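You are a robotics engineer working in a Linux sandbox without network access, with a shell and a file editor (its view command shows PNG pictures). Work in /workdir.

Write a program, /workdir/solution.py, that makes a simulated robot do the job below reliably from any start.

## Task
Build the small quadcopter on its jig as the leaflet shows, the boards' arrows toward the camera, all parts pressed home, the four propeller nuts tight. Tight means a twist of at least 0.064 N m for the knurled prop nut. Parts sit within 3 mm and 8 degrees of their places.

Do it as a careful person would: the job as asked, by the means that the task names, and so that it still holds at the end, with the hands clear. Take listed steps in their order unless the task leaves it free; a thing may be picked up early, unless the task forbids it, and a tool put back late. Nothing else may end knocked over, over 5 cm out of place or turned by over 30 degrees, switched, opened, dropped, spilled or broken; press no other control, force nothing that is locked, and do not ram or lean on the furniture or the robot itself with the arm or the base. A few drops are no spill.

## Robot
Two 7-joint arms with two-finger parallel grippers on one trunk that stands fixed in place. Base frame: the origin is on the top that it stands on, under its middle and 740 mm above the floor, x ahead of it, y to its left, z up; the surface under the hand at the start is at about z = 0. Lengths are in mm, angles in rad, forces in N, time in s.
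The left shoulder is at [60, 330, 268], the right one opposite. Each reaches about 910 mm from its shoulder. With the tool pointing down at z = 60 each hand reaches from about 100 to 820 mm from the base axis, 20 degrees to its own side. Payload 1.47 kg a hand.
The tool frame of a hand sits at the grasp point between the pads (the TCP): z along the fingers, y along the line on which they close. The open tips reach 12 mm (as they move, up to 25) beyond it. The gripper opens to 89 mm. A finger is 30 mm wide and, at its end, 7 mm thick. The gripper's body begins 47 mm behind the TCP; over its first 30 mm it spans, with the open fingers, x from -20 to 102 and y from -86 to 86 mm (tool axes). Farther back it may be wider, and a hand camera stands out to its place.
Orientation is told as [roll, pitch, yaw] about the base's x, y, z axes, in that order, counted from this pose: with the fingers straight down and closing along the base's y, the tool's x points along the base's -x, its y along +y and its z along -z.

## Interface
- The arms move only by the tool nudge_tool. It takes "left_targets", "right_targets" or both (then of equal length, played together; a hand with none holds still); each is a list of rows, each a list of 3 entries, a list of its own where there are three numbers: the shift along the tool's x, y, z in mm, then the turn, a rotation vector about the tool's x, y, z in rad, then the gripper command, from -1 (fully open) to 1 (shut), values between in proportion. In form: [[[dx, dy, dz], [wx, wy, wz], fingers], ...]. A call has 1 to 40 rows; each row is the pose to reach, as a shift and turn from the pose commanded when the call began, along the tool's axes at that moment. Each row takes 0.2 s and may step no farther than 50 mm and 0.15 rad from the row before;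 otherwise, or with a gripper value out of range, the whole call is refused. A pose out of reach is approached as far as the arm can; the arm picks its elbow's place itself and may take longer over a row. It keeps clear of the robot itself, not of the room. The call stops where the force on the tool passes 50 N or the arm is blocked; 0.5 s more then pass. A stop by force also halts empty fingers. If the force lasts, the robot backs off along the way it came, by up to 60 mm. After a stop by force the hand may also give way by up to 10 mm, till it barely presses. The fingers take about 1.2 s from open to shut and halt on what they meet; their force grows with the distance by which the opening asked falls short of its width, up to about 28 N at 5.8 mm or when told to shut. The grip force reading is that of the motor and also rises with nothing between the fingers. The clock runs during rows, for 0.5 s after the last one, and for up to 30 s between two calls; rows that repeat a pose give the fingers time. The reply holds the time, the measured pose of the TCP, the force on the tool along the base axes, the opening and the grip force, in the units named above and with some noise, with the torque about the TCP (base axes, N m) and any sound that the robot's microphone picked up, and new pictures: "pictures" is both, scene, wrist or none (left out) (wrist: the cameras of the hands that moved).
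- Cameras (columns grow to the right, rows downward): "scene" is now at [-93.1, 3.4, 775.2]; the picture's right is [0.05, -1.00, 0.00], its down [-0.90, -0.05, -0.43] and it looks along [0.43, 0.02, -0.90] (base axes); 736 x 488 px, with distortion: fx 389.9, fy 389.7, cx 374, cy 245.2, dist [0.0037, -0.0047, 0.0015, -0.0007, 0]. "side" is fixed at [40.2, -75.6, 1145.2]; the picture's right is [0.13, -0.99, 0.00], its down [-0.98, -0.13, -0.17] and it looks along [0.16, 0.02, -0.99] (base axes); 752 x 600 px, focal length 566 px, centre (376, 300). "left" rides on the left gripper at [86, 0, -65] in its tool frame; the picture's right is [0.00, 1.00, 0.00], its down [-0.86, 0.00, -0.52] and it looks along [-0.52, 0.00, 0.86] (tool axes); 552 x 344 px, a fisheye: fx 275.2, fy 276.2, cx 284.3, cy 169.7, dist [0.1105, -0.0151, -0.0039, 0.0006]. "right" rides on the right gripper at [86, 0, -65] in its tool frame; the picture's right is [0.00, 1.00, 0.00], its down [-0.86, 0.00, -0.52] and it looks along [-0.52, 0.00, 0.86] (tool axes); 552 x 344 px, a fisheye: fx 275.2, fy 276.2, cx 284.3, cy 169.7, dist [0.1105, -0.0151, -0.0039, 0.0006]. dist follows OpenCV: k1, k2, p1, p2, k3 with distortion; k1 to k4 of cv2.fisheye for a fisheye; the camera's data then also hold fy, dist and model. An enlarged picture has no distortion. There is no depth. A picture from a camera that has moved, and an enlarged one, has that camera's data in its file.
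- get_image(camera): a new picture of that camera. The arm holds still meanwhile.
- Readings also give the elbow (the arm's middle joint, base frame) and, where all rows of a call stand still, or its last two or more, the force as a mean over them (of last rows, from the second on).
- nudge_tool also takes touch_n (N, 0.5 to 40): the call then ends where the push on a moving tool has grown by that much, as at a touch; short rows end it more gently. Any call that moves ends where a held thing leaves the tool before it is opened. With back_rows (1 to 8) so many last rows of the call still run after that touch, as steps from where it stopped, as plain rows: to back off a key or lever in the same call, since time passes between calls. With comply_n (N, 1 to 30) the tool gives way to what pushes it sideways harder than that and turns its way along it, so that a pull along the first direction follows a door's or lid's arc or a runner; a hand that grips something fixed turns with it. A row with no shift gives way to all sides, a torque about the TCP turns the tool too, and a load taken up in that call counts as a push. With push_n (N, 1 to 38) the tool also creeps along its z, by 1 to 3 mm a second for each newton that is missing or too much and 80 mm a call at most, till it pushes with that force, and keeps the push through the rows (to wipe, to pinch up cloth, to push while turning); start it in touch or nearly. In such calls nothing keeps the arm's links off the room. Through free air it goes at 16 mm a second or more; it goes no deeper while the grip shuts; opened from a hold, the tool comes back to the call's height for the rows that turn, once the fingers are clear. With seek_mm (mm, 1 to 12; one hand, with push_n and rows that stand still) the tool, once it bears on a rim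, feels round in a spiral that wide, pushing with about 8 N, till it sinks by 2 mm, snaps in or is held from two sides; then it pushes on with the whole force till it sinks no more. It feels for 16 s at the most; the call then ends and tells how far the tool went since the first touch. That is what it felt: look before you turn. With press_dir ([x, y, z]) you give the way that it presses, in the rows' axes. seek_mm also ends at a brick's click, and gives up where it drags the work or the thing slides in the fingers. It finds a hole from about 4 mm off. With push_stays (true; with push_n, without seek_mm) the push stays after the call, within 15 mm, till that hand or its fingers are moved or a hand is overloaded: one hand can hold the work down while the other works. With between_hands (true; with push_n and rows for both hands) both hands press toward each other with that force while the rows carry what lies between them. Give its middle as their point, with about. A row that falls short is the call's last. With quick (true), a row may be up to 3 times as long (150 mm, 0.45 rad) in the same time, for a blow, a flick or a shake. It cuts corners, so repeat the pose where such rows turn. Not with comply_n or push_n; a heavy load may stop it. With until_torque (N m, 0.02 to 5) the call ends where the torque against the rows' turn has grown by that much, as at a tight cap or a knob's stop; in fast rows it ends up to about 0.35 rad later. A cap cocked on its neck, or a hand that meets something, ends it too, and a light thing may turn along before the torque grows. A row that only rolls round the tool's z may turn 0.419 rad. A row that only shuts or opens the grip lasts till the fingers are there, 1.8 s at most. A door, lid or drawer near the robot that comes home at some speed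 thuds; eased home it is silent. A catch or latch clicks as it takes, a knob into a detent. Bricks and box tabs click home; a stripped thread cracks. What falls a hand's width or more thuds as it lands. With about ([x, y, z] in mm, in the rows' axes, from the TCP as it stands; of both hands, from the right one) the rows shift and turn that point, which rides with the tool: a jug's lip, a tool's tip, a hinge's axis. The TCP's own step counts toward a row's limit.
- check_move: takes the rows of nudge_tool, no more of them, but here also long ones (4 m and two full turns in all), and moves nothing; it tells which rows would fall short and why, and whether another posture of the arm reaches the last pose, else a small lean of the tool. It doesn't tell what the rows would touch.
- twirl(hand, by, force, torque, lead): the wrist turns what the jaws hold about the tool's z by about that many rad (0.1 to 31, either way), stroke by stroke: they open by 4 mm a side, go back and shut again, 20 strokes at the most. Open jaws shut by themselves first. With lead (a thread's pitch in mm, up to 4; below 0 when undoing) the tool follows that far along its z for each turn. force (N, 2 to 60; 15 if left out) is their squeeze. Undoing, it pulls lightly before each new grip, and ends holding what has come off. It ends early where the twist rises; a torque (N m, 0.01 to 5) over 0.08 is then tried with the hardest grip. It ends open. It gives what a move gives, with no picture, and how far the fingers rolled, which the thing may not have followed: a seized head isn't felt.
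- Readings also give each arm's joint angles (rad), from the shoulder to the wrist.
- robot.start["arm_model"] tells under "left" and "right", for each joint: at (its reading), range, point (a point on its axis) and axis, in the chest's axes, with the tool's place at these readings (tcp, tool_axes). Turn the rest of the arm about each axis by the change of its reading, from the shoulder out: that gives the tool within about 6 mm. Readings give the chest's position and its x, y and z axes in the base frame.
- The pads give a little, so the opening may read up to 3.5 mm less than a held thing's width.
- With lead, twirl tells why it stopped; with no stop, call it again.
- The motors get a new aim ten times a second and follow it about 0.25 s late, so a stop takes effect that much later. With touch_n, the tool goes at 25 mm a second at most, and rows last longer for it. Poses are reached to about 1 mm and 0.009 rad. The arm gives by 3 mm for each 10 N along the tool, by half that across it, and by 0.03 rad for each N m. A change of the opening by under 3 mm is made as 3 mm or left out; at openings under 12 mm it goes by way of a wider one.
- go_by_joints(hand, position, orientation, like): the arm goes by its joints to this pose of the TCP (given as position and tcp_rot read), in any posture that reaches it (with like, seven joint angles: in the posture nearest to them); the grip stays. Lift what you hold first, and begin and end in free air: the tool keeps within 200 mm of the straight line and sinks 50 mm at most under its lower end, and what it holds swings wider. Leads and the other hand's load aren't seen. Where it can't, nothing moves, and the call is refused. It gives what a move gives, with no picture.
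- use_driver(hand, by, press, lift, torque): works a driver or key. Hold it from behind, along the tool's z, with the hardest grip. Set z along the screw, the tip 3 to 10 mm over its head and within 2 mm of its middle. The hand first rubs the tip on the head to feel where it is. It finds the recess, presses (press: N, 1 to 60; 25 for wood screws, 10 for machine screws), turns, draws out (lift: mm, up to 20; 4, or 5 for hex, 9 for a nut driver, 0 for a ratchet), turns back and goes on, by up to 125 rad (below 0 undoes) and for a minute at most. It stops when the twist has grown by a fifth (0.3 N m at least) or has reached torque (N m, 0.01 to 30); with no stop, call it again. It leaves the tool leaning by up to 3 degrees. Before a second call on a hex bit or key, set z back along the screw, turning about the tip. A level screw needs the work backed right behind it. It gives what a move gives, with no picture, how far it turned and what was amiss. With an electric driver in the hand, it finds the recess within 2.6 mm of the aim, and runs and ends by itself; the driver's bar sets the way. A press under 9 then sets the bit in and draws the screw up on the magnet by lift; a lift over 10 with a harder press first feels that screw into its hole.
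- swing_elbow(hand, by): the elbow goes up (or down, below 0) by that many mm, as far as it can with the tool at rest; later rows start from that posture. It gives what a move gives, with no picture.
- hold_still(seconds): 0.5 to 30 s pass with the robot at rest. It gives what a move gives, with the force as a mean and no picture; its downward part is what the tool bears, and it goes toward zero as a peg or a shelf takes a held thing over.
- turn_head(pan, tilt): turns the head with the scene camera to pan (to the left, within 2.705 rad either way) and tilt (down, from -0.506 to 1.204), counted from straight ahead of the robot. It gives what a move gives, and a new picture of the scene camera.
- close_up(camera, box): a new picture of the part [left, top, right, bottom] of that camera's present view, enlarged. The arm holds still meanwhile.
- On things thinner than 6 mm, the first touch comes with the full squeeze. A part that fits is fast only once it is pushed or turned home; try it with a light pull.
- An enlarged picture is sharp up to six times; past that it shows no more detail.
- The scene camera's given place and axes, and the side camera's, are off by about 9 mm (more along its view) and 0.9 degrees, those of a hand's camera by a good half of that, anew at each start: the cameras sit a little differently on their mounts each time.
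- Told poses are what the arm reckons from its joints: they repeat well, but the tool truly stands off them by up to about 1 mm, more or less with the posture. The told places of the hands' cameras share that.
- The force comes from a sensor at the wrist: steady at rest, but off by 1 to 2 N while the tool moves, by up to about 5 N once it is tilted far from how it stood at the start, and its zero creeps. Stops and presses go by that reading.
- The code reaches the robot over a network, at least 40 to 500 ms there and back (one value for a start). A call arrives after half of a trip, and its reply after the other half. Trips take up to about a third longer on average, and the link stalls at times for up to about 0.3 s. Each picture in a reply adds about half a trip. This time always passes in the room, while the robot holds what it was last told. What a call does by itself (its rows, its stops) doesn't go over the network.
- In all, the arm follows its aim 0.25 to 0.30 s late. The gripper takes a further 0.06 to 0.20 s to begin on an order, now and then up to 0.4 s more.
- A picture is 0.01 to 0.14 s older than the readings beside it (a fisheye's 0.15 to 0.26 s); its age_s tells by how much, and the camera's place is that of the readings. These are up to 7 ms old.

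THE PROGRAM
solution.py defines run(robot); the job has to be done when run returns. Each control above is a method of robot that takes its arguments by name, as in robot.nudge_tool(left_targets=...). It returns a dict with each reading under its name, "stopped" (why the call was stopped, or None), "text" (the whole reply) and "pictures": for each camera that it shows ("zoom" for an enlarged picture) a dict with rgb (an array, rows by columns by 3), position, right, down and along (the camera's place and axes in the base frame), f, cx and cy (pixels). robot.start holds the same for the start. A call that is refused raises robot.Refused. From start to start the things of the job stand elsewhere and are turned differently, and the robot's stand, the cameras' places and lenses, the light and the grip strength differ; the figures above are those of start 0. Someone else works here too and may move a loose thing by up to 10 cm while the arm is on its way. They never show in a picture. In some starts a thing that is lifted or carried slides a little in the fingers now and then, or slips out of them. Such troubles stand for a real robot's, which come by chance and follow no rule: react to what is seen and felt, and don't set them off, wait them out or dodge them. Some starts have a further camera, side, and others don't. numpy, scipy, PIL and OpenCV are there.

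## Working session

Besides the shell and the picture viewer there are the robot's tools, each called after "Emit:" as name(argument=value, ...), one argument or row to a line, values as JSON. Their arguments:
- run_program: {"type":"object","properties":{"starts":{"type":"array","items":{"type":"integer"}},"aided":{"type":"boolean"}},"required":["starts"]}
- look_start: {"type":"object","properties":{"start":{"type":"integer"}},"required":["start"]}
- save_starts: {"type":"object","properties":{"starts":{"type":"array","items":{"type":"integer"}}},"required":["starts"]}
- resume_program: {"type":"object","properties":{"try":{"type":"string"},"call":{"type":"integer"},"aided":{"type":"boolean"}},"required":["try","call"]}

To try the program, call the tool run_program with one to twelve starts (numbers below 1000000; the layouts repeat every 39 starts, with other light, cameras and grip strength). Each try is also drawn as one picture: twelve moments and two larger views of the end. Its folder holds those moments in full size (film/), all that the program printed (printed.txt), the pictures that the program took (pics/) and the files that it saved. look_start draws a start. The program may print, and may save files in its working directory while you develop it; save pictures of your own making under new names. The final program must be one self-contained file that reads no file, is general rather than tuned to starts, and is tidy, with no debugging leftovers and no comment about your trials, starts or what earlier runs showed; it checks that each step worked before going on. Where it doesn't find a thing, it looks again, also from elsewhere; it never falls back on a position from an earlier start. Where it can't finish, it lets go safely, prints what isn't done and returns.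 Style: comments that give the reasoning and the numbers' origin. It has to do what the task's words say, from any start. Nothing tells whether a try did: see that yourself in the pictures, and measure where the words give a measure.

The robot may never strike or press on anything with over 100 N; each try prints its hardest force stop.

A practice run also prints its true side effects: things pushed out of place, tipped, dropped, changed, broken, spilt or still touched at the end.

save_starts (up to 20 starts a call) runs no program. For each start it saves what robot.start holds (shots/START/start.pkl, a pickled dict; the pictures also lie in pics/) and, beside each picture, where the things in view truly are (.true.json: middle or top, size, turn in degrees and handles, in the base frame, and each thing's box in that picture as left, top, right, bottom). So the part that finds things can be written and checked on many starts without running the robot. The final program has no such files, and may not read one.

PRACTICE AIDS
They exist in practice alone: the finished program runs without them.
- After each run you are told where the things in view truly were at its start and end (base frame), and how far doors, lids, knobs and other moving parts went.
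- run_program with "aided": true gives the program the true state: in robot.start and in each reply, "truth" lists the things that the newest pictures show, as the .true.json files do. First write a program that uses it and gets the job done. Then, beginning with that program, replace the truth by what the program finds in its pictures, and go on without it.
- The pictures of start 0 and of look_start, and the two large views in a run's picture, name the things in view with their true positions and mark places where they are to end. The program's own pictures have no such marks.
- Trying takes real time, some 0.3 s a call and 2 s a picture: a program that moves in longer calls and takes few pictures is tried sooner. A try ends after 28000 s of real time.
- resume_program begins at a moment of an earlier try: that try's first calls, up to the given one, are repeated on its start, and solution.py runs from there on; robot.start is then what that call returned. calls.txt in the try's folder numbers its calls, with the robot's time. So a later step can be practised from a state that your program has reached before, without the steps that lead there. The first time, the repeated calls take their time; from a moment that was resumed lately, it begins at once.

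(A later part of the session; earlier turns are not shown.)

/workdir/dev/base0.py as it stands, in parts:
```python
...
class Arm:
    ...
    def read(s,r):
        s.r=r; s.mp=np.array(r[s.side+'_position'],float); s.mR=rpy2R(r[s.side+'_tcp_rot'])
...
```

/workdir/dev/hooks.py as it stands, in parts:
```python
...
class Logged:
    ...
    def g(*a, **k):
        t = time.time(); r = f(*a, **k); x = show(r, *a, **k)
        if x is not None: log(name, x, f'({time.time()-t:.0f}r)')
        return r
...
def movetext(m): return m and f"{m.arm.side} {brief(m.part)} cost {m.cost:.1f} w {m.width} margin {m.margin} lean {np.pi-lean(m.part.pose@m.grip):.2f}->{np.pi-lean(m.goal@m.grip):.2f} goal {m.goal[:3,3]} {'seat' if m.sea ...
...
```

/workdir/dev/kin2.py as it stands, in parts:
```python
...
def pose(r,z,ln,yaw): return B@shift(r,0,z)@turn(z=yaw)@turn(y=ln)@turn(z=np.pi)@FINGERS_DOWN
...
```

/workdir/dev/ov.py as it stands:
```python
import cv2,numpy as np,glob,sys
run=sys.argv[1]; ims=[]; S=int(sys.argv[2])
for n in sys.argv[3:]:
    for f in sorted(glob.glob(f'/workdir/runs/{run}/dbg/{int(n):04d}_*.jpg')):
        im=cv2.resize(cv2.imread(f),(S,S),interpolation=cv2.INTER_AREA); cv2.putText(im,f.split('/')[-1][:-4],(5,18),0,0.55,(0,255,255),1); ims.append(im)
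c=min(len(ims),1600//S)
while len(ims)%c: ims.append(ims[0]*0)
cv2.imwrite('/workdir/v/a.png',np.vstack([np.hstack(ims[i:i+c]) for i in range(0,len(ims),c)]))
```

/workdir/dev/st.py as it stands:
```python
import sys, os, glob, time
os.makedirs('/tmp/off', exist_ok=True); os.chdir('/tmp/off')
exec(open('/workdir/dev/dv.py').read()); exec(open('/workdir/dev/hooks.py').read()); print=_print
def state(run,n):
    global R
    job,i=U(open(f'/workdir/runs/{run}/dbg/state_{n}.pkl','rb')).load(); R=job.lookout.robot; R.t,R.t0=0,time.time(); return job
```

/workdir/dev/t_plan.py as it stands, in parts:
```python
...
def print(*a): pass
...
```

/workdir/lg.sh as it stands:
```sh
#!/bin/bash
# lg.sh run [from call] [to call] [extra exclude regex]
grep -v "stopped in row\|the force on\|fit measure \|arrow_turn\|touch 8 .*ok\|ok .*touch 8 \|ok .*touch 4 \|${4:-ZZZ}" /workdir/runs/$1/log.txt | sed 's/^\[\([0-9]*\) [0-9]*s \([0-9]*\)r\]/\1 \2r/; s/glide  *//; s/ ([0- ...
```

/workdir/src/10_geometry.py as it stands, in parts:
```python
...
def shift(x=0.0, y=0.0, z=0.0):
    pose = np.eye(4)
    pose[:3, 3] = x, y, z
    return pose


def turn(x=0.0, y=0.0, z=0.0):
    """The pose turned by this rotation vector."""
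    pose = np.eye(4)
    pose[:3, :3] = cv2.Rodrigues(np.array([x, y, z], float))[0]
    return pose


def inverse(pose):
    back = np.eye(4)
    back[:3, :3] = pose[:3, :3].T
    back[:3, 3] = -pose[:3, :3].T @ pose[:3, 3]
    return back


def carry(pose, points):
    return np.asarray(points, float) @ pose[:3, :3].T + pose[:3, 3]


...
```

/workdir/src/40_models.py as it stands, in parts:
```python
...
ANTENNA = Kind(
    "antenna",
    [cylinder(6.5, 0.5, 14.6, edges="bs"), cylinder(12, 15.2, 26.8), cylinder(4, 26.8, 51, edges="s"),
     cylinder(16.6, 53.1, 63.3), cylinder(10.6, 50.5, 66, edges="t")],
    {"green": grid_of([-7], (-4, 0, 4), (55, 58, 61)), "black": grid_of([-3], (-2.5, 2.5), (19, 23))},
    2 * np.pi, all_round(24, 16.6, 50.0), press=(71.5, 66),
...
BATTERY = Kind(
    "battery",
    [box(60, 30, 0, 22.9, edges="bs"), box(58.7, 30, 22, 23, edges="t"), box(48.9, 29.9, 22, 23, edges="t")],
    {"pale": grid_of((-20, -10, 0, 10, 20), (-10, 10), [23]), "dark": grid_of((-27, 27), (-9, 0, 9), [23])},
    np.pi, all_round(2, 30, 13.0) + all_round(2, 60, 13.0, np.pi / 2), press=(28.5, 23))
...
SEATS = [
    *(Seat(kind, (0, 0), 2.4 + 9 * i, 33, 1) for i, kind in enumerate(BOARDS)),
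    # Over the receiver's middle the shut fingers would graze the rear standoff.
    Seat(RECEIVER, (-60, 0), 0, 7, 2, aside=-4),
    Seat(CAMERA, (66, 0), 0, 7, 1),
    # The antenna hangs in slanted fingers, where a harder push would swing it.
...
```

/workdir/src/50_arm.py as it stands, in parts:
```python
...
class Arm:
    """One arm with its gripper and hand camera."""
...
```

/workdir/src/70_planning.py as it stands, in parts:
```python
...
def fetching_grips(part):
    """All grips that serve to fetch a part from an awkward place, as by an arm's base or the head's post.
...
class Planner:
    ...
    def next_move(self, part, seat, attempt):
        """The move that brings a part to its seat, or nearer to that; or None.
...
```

```bash
cd /workdir && W=150 ./lg.sh 024_start67 0 700 "press True\|fit measure_grip\|fit height\|fit align\|is_allowed\|stop touch\|pick width" | cut -c1-150 | head -90
```

```text
22 67r hand_eye (array([ 3.89, -1.15, -8.66, 0.13, 0.21, 0.34]), array([344.47, 13.45, 21.4 ]), np.float64(167.62))
22 68r fit survey 0.84 [ -3.51 -5.19 -13.9 -0.76 1.37 -0.74] 
22 94r take_in_scene ante[160,-241,7]66 batt[462,-120,12]85 came[213,-337,10]74 deck[561,251,7]91 flig[121,-245,4]63 guar[386,183,15]83 guar[226,187,1
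22 94r ==== step 0 speed control board at x 0, y 0 of the frame
24 111r look_round left [202. 32. 4.] spee[203,33,4]78 vide[154,-29,5]77 nut[209,-70,7]79 nut[99,-2,7]76
25 114r next_move left spee[203,33,5]78 cost 6.6 w 38 margin 5.0 lean 0.00->0.00 goal [344.47 13.45 23.8 ] seat
30 122r fit pick 0.96 [-0.06 0.45 0.02 -0.01 -0.01 -0.03] colour 1.00
43 163r ==== step 1 flight control board at x 0, y 0 of the frame
46 172r look_round left [ 121. -245. 4.] ante[160,-241,7]66 rece[184,-146,6]82 came[213,-337,10]74 flig[119,-244,4]72
80 200r next_move left flig[119,-244,4]72 cost 36.4 w 38 margin 5.0 lean 0.35->0.35 goal [149.9 97.16 0. ] TABLE
85 206r fit pick 0.92 [-0.03 1.46 -0.47 0.05 -0.04 0.14] colour 1.00
101 239r look_round left [150. 97. 4.] guar[226,187,15]83 vide[154,-29,5]77 nut[99,-2,7]76 flig[150,97,5]80
102 240r next_move left flig[151,98,4]80 cost 7.5 w 38 margin 5.0 lean 0.00->0.00 goal [344.47 13.45 32.8 ] seat
107 245r fit pick 0.95 [-0.06 -0.1 -0.09 -0.03 -0.01 -0.01] colour 1.00
120 274r ==== step 2 video board at x 0, y 0 of the frame
124 279r look_round left [154. -29. 5.] rece[184,-146,6]82 vide[154,-29,5]76 nut[99,-2,7]79 nut[208,-69,7]79
155 295r next_move left vide[154,-29,4]76 cost 10.1 w 38 margin 5.0 lean 0.00->0.00 goal [344.47 13.45 41.8 ] seat
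160 301r fit pick 0.98 [ 0.49 -0.19 -0.13 0.01 0. 0.03] colour 1.00
173 325r ==== step 3 receiver at x -60, y 0 of the frame
176 330r look_round left [322. -81. 6.] teal[371,-185,20]85 oran[366,-135,20]84 nut[254,-171,7]87 rece[322,-81,6]54 nut[208,-69,7]79
183 345r led_turn 0.02
183 345r >>>> Looking on: the receiver cannot be made out.
185 349r look_round left [ 185. -146. 6.] ante[160,-241,7]66 nut[254,-171,7]87 nut[208,-69,7]79 rece[185,-146,6]81
186 351r led_turn 0.01
190 357r led_turn 0.75
226 376r next_move left rece[183,-144,6]81 cost 13.0 w 18 margin 5.0 lean 0.00->0.00 goal [316.11 263.43 6. ] TABLE
231 380r fit pick 0.95 [ 0.77 -0.72 -0.04 0.02 0.02 -0.56] colour 1.00
241 397r ok touch 2.5 off [ 0.06 -0.04 0.58] F [-0.1, 0.5, 0.9] w 18.0 sq 27.7
246 404r look_round left [308. 259. 6.] guar[386,183,15]83 guar[226,187,15]83 guar[214,360,15]69 rece[308,258,6]80
247 406r led_turn 0.75
247 407r next_move left rece[308,259,6]80 cost 9.4 w 18 margin 5.0 lean 0.74->0.62 goal [156.41 71.26 1.25] TABLE
253 414r fit pick 1.00 [ 0.58 -0.9 0.08 -0. 0. -0.36] colour 1.00
270 441r look_round left [156. 71. 9.] guar[226,187,15]83 nut[100,-2,7]78 rece[154,73,6]52
279 458r >>>> Looking on: the receiver cannot be made out.
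289 484r take_in_scene ante[160,-241,7]68 batt[462,-120,12]85 came[213,-337,10]83 deck[560,251,7]92 guar[386,183,15]86 guar[226,187,15]85 guar[498,385
297 512r hand_eye (array([-3.19, -0.6 , -3.79, 0.4 , -0.49, 0.62]), array([343.74, 13.15, 21.4 ]), np.float64(167.11))
300 521r look_round right [ 379. -528. 6.] 
300 521r >>>> Looking on: the receiver is not where it was seen.
303 527r look_round right [435. -2. -0.] batt[459,-121,12]78
305 531r look_round right [321. -76. -0.] teal[369,-186,20]83 oran[364,-136,20]79 nut[207,-69,7]79 nut[250,-170,7]75
307 535r look_round right [362. 112. -0.] guar[386,182,15]72
310 540r look_round right [ 77. -10. -0.] nut[98,-3,7]87 rece[153,70,9]58
313 545r look_round right [153. 70. 9.] guar[227,188,15]85 rece[154,71,9]77 nut[98,-2,7]54
314 546r led_turn 1.07
346 553r next_move right rece[154,71,9]77 cost 6.6 w 18 margin 5.0 lean 0.00->0.00 goal [402.23 -0.25 21.4 ] seat
351 559r fit pick 1.00 [-0.07 -0.09 0.11 0.01 0. 0.08] colour 0.00
371 589r nudge_tool ['heard: snap']
373 592r ==== step 4 camera at x 66, y 0 of the frame
376 598r look_round right [ 213. -337. 10.] came[213,-337,10]83 ante[155,-240,7]51 nut[273,-301,7]82 ante[125,-421,7]33
416 625r next_move right came[211,-336,11]83 cost 15.4 w 19 margin 5.0 lean 0.35->0.35 goal [148.36 -98.09 0. ] TABLE
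421 631r fit pick 0.16 [-0.12 -0.41 0.02 -0.01 0.01 -0.09] colour 0.00
421 631r >>>> Trying anew: the camera has moved.
424 636r look_round right [ 211. -336. 11.] ante[155,-240,7]51 nut[273,-302,7]78 came[297,-343,10]78 ante[171,-288,11]40
424 636r >>>> Looking on: the camera is not where it was seen.
426 640r look_round right [ 297. -343. 10.] oran[382,-285,20]85 teal[377,-235,20]84 ante[171,-288,11]40 nut[273,-302,7]92 came[297,-343,10]84
427 642r next_move right came[297,-342,11]84 cost 4.1 w 19 margin 5.0 lean 0.00->0.00 goal [279.41 27.89 21.4 ] seat
432 646r fit pick 1.00 [-0.45 0.2 0.25 -0.02 0.01 -0.03] colour 1.00
452 675r nudge_tool ['heard: snap']
454 678r ==== step 5 antenna at x -88, y 0 of the frame
457 683r look_round right [ 155. -240. 7.] ante[155,-240,7]51 nut[250,-170,7]75 ante[171,-288,11]40 nut[273,-302,7]92
505 707r next_move right ante[156,-239,15]51 cost 22.7 w 16.6 margin 5.0 lean 0.41->0.42 goal [284.74 298.95 4.6 ] TABLE
510 712r fit pick 0.27 [ 0.08 0.04 -0.05 0.03 -0.01 0.17] colour 0.00
510 712r >>>> Trying anew: the antenna has moved.
513 716r look_round right [ 156. -239. 15.] ante[171,-288,11]40 nut[273,-302,7]92 ante[157,-240,7]62 nut[252,-170,7]89
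541 729r next_move right ante[158,-240,7]62 cost 21.8 w 16.6 margin 5.0 lean 0.57->0.57 goal [ 273.04 -270.23 4.6 ] TABLE
546 736r fit pick 0.78 [-0.13 0.41 0.56 -0.23 -0.03 -0.32] colour 1.00
563 762r look_round right [ 273. -237. 7.] oran[382,-285,20]85 teal[377,-235,20]84 oran[364,-136,20]79 ante[171,-288,11]40 nut[252,-170,7]89 teal[370,
566 770r next_move left ante[274,-236,8]73 cost 4.9 w 16.6 margin 5.0 lean 0.95->0.55 goal [429.52 -6.5 21.4 ] seat
573 780r fit pick 0.75 [ 0.83 1.63 -0.09 0.05 -0. 0.52] colour 1.00
596 816r nudge_tool ['heard: snap']
600 824r ==== end
```

```bash
cd /workdir && W=150 ./lg.sh 024_start83 0 700 "press True\|fit measure_grip\|fit height\|fit align\|is_allowed\|stop touch\|pick width" | cut -c1-150 | head -70
```

```text
21 64r hand_eye (array([ 1.22, -5.93, -6.16, 0.24, -0.3 , 0.13]), array([395.11, 262.75, 21.4 ]), np.float64(167.2))
21 64r fit survey 0.53 [-5.89 8.33 -8.91 0.49 -0.2 0.04] 
21 94r take_in_scene ante[336,-113,7]41 batt[293,82,12]82 came[257,284,10]69 deck[623,501,7]86 flig[289,-1,4]75 guar[449,425,15]84 guar[555,629,15]84 
21 94r ==== step 0 speed control board at x 0, y 0 of the frame
23 116r look_round left [ 336. -131. 4.] oran[433,-78,20]81 flig[289,-1,4]75 spee[336,-126,4]52 nut[237,-104,7]78 nut[278,-60,7]76 ante[333,-111,7]42
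26 127r look_round left [ 333. -111. 7.] teal[444,-29,20]82 oran[433,-78,20]81 flig[289,-1,4]75 spee[336,-126,5]53 nut[278,-60,7]79 nut[237,-104,7]76 
26 127r >>>> Trying anew: the antenna is not where it was seen.
28 136r look_round left [ 336. -126. 5.] oran[433,-78,20]81 flig[289,-1,4]75 spee[336,-126,5]53 ante[333,-110,11]42 nut[278,-61,7]77 nut[237,-104,7]74
31 146r look_round left [ 333. -110. 11.] teal[444,-29,20]82 oran[433,-78,20]81 flig[289,-1,4]75 spee[336,-126,5]53 ante[333,-109,11]52 nut[278,-60,7]
34 158r next_move left ante[332,-107,11]52 cost 12.1 w 16.6 margin 5.0 lean 0.42->0.57 goal [511.79 556.54 4.6 ] TABLE
39 167r fit pick 0.56 [-0.26 -0.28 0.05 -0.01 0.01 -0.02] colour 0.65
44 178r REFUSED go_by_joints it found no way there; nothing moved
44 178r swing FAILED to [511.79 500.84 190. ] at [353. -93. 133.]
57 217r look_round left [ 336. -126. 5.] flig[289,-1,4]75 nut[278,-60,7]79 spee[336,-125,5]78 oran[432,-74,20]76 nut[237,-103,7]84
58 221r next_move left spee[336,-126,4]78 cost 11.0 w 38 margin 5.0 lean 0.00->0.00 goal [395.11 262.75 23.8 ] seat
63 229r fit pick 0.97 [-0.08 -0.28 0.2 -0.03 0.02 -0.04] colour 1.00
76 261r ==== step 1 flight control board at x 0, y 0 of the frame
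79 267r look_round left [289. -1. 4.] nut[237,-103,7]84 batt[293,85,12]86 flig[290,2,4]80 nut[278,-61,7]86 rece[231,25,6]76
80 269r next_move left flig[290,2,5]80 cost 7.2 w 38 margin 5.0 lean 0.00->0.00 goal [395.11 262.75 32.8 ] seat
85 275r fit pick 0.97 [-0.03 0.01 -0.05 -0.03 -0.03 -0.02] colour 1.00
98 303r ==== step 2 video board at x 0, y 0 of the frame
101 308r look_round left [161. 117. 4.] batt[293,85,12]86 rece[231,25,6]76 vide[163,118,4]77 nut[202,222,7]82
102 311r next_move left vide[164,118,4]77 cost 7.8 w 38 margin 5.0 lean 0.00->0.00 goal [395.11 262.75 41.8 ] seat
107 316r fit pick 0.98 [ 0.18 -0.15 0.08 -0.01 0.02 0.04] colour 1.00
120 342r ==== step 3 receiver at x -60, y 0 of the frame
123 347r look_round left [231. 25. 6.] nut[237,-103,7]84 batt[293,84,12]81 nut[278,-61,7]74 rece[231,25,6]73
124 349r led_turn 0.71
124 350r next_move left rece[230,25,6]73 cost 5.4 w 18 margin 5.0 lean 0.87->0.49 goal [228.67 144.68 1.25] TABLE
130 357r fit pick 0.99 [ 0.51 0.28 0.08 0.01 -0.01 0.27] colour 1.00
147 384r look_round left [34. 79. 9.] 
147 384r >>>> Looking on: the receiver is not where it was seen.
149 388r look_round left [229. 145. 9.] batt[294,83,12]87 nut[202,221,7]82 rece[230,145,9]71
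150 390r led_turn 1.02
150 390r next_move left rece[231,145,9]71 cost 4.6 w 18 margin 5.0 lean 0.00->0.00 goal [453.62 249.45 21.4 ] seat
155 394r fit pick 0.01 [-0.01 -0.18 -0. 0. -0. -0. ] colour 0.00
155 394r >>>> Trying anew: the receiver has moved.
158 399r look_round left [231. 145. 9.] batt[294,84,12]86 nut[202,221,7]81 rece[194,96,9]59
158 399r >>>> Looking on: the receiver is not where it was seen.
160 404r look_round left [194. 96. 9.] batt[294,84,12]86 nut[202,221,7]81 rece[195,96,9]71
161 406r led_turn 1.05
161 407r next_move left rece[194,96,9]71 cost 4.7 w 18 margin 5.0 lean 0.00->0.00 goal [453.62 249.45 21.4 ] seat
166 412r fit pick 1.00 [ 0.3 0.33 0.07 -0. 0.04 0.01] colour 1.00
185 445r nudge_tool ['heard: snap']
187 449r ==== step 4 camera at x 66, y 0 of the frame
190 454r look_round left [257. 284. 10.] came[257,284,10]69 nut[202,221,7]77
191 456r next_move left came[259,283,10]69 cost 5.4 w 19 margin 5.0 lean 0.00->0.00 goal [330.75 277.38 21.4 ] seat
196 461r fit pick 1.00 [-0.13 -0.32 0.12 0.06 0.09 0.17] colour 1.00
215 490r nudge_tool ['heard: snap']
217 494r ==== step 5 antenna at x -88, y 0 of the frame
220 499r look_round left [512. 523. 7.] deck[623,501,7]86 guar[449,425,15]84 guar[555,629,15]84 ante[511,523,7]66
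223 507r next_move left ante[512,523,8]66 cost 1.1 w 16.6 margin 5.0 lean 0.83->0.68 goal [480.92 243.24 21.4 ] seat
229 515r fit pick 0.77 [-0.21 -0.04 -0.08 -0.05 0. 0.03] colour 1.00
251 556r nudge_tool ['heard: snap']
254 563r ==== end
```

```bash
cd /workdir && grep "fit measure " runs/024_start67/log.txt | awk '{c=substr($1,2)+0; if (c>455 && c<570) print}' | cut -c1-100; grep "fit measure " runs/024_start83/log.txt | awk '{c=substr($1,2)+0; if (c<40) print}' | cut -c1-100;  grep "fit measure " runs/024_start66/log.txt | awk '{c=substr($1,2)+0; if (c>70 && c<100) print}' | cut -c1-100; python3 - <<'EOF'
import cv2,numpy as np,glob
ims=[]
for run,ns in (('024_start67',(458,460,462,510,514,516,546)),('024_start83',(32,34,39,48)),('024_start66',range(70,97))):
    for n in ns:
        for f in sorted(glob.glob(f'/workdir/runs/{run}/dbg/{n:04d}_*.jpg')):
            im=cv2.resize(cv2.imread(f),(320,320),interpolation=cv2.INTER_AREA); cv2.putText(im,run[-2:]+' '+f.split('/')[-1][:-4],(5,18),0,0.55,(0,255,255),1); ims.append(im)
while len(ims)%5: ims.append(ims[0]*0)
cv2.imwrite('/workdir/v/a.png',np.vstack([np.hstack(ims[i:i+5]) for i in range(0,len(ims),5)]))
EOF
```

```text
[458 480s 685r]   fit measure 0.30 [-0.37 -0.38  0.01  0.05 -0.1  -0.  ] 
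[458 480s 685r]   fit measure 0.40 [-0.13 -0.14  0.34 -0.43  1.83  0.  ] 
[458 480s 685r]   fit measure 0.20 [ 0.14 -0.   -0.   -0.09  0.22  0.  ] 
[458 480s 685r]   fit measure 0.25 [ 0.54  0.08 -0.01 -0.54  1.27  0.  ] 
[461 484s 689r]   fit measure 0.79 [-0.09 -0.52 -0.5   1.17 -1.74  0.  ] 
[461 484s 689r]   fit measure 0.80 [-0.32 -0.14 -0.06  1.94  0.71 -0.  ] 
[461 484s 689r]   fit measure 0.62 [-1.03  1.72 -0.16 -3.74 -3.01 -0.  ] 
[461 484s 689r]   fit measure 0.88 [ 0.35  0.05 -0.63 -4.5   0.78 -0.  ] 
[514 501s 718r]   fit measure 0.92 [-3.49  1.84 -3.05  1.03  1.56 -0.  ] 
[514 501s 718r]   fit measure 0.54 [ 3.09 -1.5   1.9  -0.1   0.42  0.  ] 
[514 501s 718r]   fit measure 0.67 [-0.83  0.24 -0.34 -0.39 -1.05 -0.  ] 
[514 501s 718r]   fit measure 0.83 [ 3.5  -1.71  3.28 -0.64 -0.27  0.  ] 
[517 504s 721r]   fit measure 0.67 [-0.11  0.11  0.03  0.3  -0.11 -0.  ] 
[517 504s 721r]   fit measure 0.48 [-0.05 -0.    0.04  0.7   0.3   0.  ] 
[517 504s 721r]   fit measure 0.55 [ 0.82 -0.46  0.01  0.35  0.2   0.  ] 
[517 504s 721r]   fit measure 0.60 [ 0.01  0.03 -0.15  0.56  0.02  0.  ] 
[564 541s 764r]   fit measure 0.89 [-3.24 -0.04 -1.25  0.08  2.18 -0.  ] 
[564 541s 765r]   fit measure 0.80 [ 3.43 -0.01  0.58  0.12  8.37 -0.  ] 
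[564 541s 765r]   fit measure 0.82 [ 1.09 -0.04  0.32  0.08 -4.99 -0.  ] 
[564 541s 765r]   fit measure 0.79 [ 3.1  -0.03  1.42  0.08  0.75  0.  ] 
[566 548s 769r]   fit measure 0.85 [-0.94 -0.06  0.28  0.02  0.13 -0.  ] 
[566 548s 770r]   fit measure 0.59 [ 0.12 -0.05 -0.24 -0.05  3.06  0.  ] 
[566 548s 770r]   fit measure 0.69 [ 0.89 -0.08 -0.24  0.08  2.06 -0.  ] 
[566 548s 770r]   fit measure 0.67 [ 1.59 -0.05  0.25 -0.   -2.88  0.  ] 
[24 56s 120r]   fit measure 0.89 [-0.11 -0.14  0.17 -0.1   0.04  0.22] 
[29 66s 139r]   fit measure 0.88 [ 0.04 -0.14 -0.07 -0.04  0.01  1.06] 
[32 72s 149r]   fit measure 0.58 [-3.4   1.16  1.14 -0.96 -0.62 -0.  ] 
[32 72s 149r]   fit measure 0.43 [ 0.12 -0.1  -0.15 -1.3  -0.47 -0.  ] 
[32 72s 149r]   fit measure 0.86 [-2.91  0.91 -0.08 -0.    2.34 -0.  ] 
[32 72s 149r]   fit measure 0.77 [ 0.26 -0.23  0.03  2.41  8.24 -0.  ] 
[34 80s 156r]   fit measure 0.51 [-0.48  0.01 -0.3   0.38  2.15 -0.  ] 
[34 80s 157r]   fit measure 0.41 [ 0.06  0.12 -0.11 -0.17  2.01  0.  ] 
[34 80s 157r]   fit measure 0.63 [-0.67 -0.21 -0.9   0.17  0.71 -0.  ] 
[34 80s 157r]   fit measure 0.42 [-0.02  0.11  0.09 -0.74  1.43  0.  ] 
[73 121s 227r]   fit measure 0.76 [-8.1  -2.22 -2.01 -2.77  9.65  0.  ] 
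[73 121s 227r]   fit measure 0.57 [ 2.19  0.64  0.33 -0.38  2.04 -0.  ] 
[73 121s 227r]   fit measure 0.91 [-5.09 -1.47 -2.   -1.66  5.45  0.  ] 
[73 121s 227r]   fit measure 0.45 [-0.93 -0.12 -0.11 -0.52  3.73  0.  ] 
[76 128s 234r]   fit measure 0.49 [ 0.09  0.1   0.15 -0.37 -1.4  -0.  ] 
[76 128s 234r]   fit measure 0.45 [-0.09  0.08 -0.19 -0.26  1.6   0.  ] 
[76 128s 234r]   fit measure 0.68 [-1.54  0.4   0.36 -0.67  1.57  0.  ] 
[76 128s 234r]   fit measure 0.49 [-0.16 -0.11 -0.2  -0.13  1.09  0.  ] 
```

View /workdir/v/a.png

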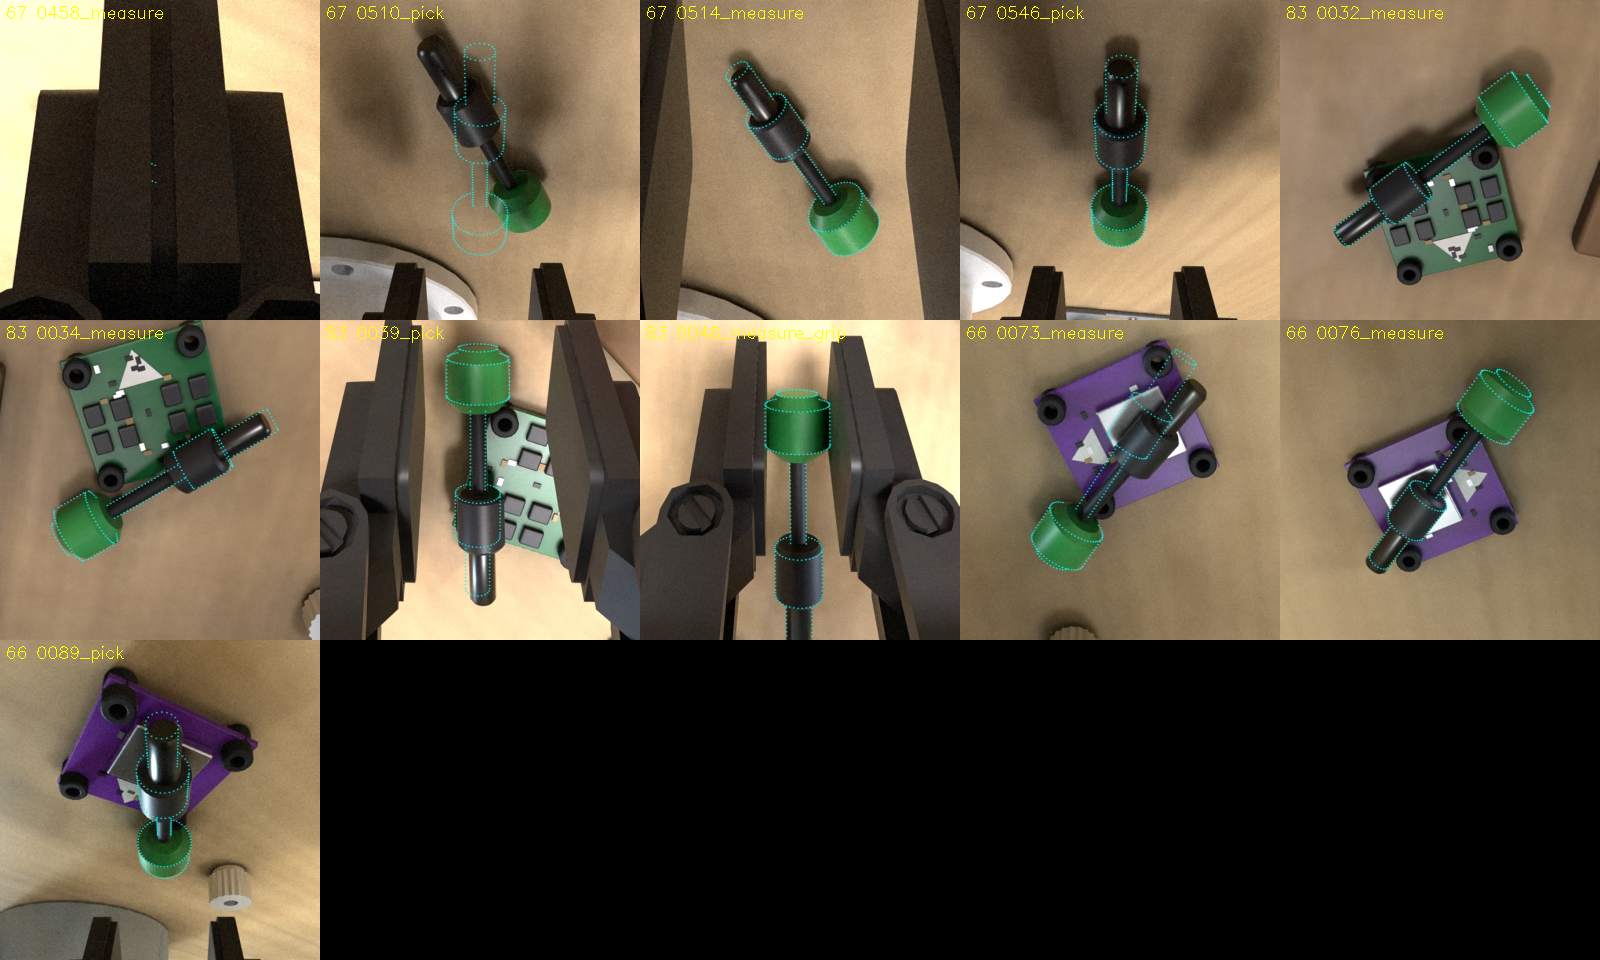

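```bash
cd /workdir && grep -h "fit measure_grip" runs/024_start75/log.txt | cut -c1-100; echo; for r in runs/02[1-4]*/log.txt runs/019*/log.txt; do grep -h "fit measure_grip" $r | sed 's/.*measure_grip//; s/\[/ /; s/\]/ /' | awk -v r=$r '{if ($1<0.7 || $2*$2>2 || $4*$4>2 || $6*$6>4) print r, $0}'; done
cat > dev/t_fallen.py <<'EOF'
exec(open('/workdir/dev/st.py').read())
Arm.is_allowed = lambda s, p, o: True
job=state('024_start75',477); room=job.mover.room; pl=job.planner
ant=[p for p in room.loose if p.kind is ANTENNA][0]
for ang in (-99,81):
    p=turn(z=np.radians(ang))@ANTENNA.rests[0]; ant.pose=shift(*(np.array([479,197,7])-carry(p,ANTENNA.middle))[:2])@p
    print('head',carry(inverse(room.frame),carry(ant.pose,[0,0,58])),'tip',carry(inverse(room.frame),ant.pose[:3,3]))
    room.loose=[q for q in room.loose if q.kind is not BATTERY]
    job.mover.failed=[]
    picks=list(itertools.islice(pl.picks(ant,fetching_grips(ant)),3)); print([(round(c,1),a.side,g.width,m) for c,a,g,m in picks])
    print(movetext(pl.next_move(ant,SEATS[5],0)))
print([ (np.rint(s.pose[:3,3])) for s in room.rack.values()])
EOF
export OMP_NUM_THREADS=1 OPENBLAS_NUM_THREADS=1; python3 dev/t_fallen.py; python3 dev/ov.py 024_start75 500 572 574 599
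```

```text
[48 86s 156r]   fit measure_grip 0.80 [-0.01 -0.49 -0.5   0.04  0.5   0.08] colour 0.65
[70 122s 201r]   fit measure_grip 0.89 [-0.7  -0.47  0.17 -0.09 -0.    0.01] colour 0.89
[92 163s 251r]   fit measure_grip 0.84 [-2.32 -0.03  0.77 -0.07 -0.56  0.03] colour 1.00
[123 205s 304r]   fit measure_grip 0.90 [-0.53 -0.23 -0.06  0.07 -0.27  0.12] colour 1.00
[145 239s 337r]   fit measure_grip 0.79 [ 1.09 -0.39 -1.21  0.13 -1.28  0.45] colour 0.81
[202 343s 475r]   fit measure_grip 0.42 [ 0.42  0.08  0.05 -0.02  0.02  0.02] colour 1.00
[259 461s 600r]   fit measure_grip 0.75 [-0.61  0.39  0.8   0.   -3.69 -0.01] colour 1.00
[285 511s 646r]   fit measure_grip 0.84 [ 0.36  0.3   0.08  0.04  0.03 -0.07] colour 0.43
[425 806s 967r]   fit measure_grip 0.81 [-0.55 -0.37  0.34  0.04 -0.74  0.02] colour 0.00
[456 854s 1017r]   fit measure_grip 0.84 [-1.02 -0.23  0.17  0.17 -0.33  0.03] colour 1.00
[460 861s 1025r]   fit measure_grip 0.82 [-0.14  0.02  0.06  0.16 -0.09  0.1 ] colour 1.00
[464 867s 1033r]   fit measure_grip 0.89 [-0.1  -0.19 -0.21  0.12 -0.17  0.18] colour 1.00
[499 940s 1105r]   fit measure_grip 0.67 [-0.13 -0.45  0.65 -0.31 -0.18  0.4 ] colour 0.00
[550 1041s 1213r]   fit measure_grip 0.59 [ 0.21 -0.47  0.    0.08  0.07 -0.07] colour 0.00
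[590 1122s 1305r]   fit measure_grip 0.74 [ 0.17 -0.58  0.16  0.11  0.11  0.09] colour 0.78

runs/021_start102/log.txt  0.91  -0.35 -0.44  1.85 -0.11  0.02 -0.19  colour 0.65
runs/021_start129/log.txt  0.93  -2.74 -0.81  1.68 -0.04 -3.71  0.07  colour 0.14
runs/023_start129/log.txt  0.83   1.7   0.33 -0.11  0.06 -0.16  0.22  colour 1.00
runs/024_start66/log.txt  0.66   1.35  0.17  0.99 -0.05  3.46 -0.09  colour 1.00
runs/024_start66/log.txt  0.88   4.66 -0.12 -3.06 -0.04 -8.87  0.03  colour 0.00
runs/024_start67/log.txt  0.90  -1.52 -0.56  0.71  0.13 -0.01 -0.24  colour 1.00
runs/024_start67/log.txt  0.80  -1.8   0.44  0.83  0.05 -0.41 -0.2   colour 1.00
runs/024_start67/log.txt  0.87  -0.65  1.07  4.55 -0.01 -0.7   0.07  colour 0.00
runs/024_start75/log.txt  0.84  -2.32 -0.03  0.77 -0.07 -0.56  0.03  colour 1.00
runs/024_start75/log.txt  0.42   0.42  0.08  0.05 -0.02  0.02  0.02  colour 1.00
runs/024_start75/log.txt  0.75  -0.61  0.39  0.8   0.   -3.69 -0.01  colour 1.00
runs/024_start75/log.txt  0.67  -0.13 -0.45  0.65 -0.31 -0.18  0.4   colour 0.00
runs/024_start75/log.txt  0.59   0.21 -0.47  0.    0.08  0.07 -0.07  colour 0.00
runs/024_start83/log.txt  0.80   0.14 -0.11  0.36  0.17 -3.9  -0.44  colour 1.00
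runs/019_start90/log.txt  0.87  -0.54 -1.05  2.01  0.04  2.68 -0.02  colour 0.81
runs/019_start92/log.txt  0.82  -1.53 -0.39  0.98 -0.1  -0.2   0.35  colour 0.98
runs/019_start92/log.txt  0.91  -1.62 -0.96  0.11  0.03 -0.02 -0.    colour 0.87
runs/019_start92/log.txt  0.99  -1.89 -0.84  0.2   0.08  0.02  0.    colour 0.87
runs/019_start92/log.txt  0.68  -0.1  -0.52 -0.02 -0.03  0.04  0.22  colour 0.23
runs/019_start92/log.txt  0.67  0.09 0.1  0.13 0.   0.06 0.03  colour 0.39
head [-97.11  69.52 -12.76] tip [-93.27  11.79 -16.8 ]
[]
None
head [-93.83  20.25 -12.76] tip [-97.68  77.98 -16.8 ]
[]
None
[array([425., -31.,   4.]), array([425.,  19.,   4.]), array([426.,  69.,   4.]), array([426., 119.,   4.])]
```

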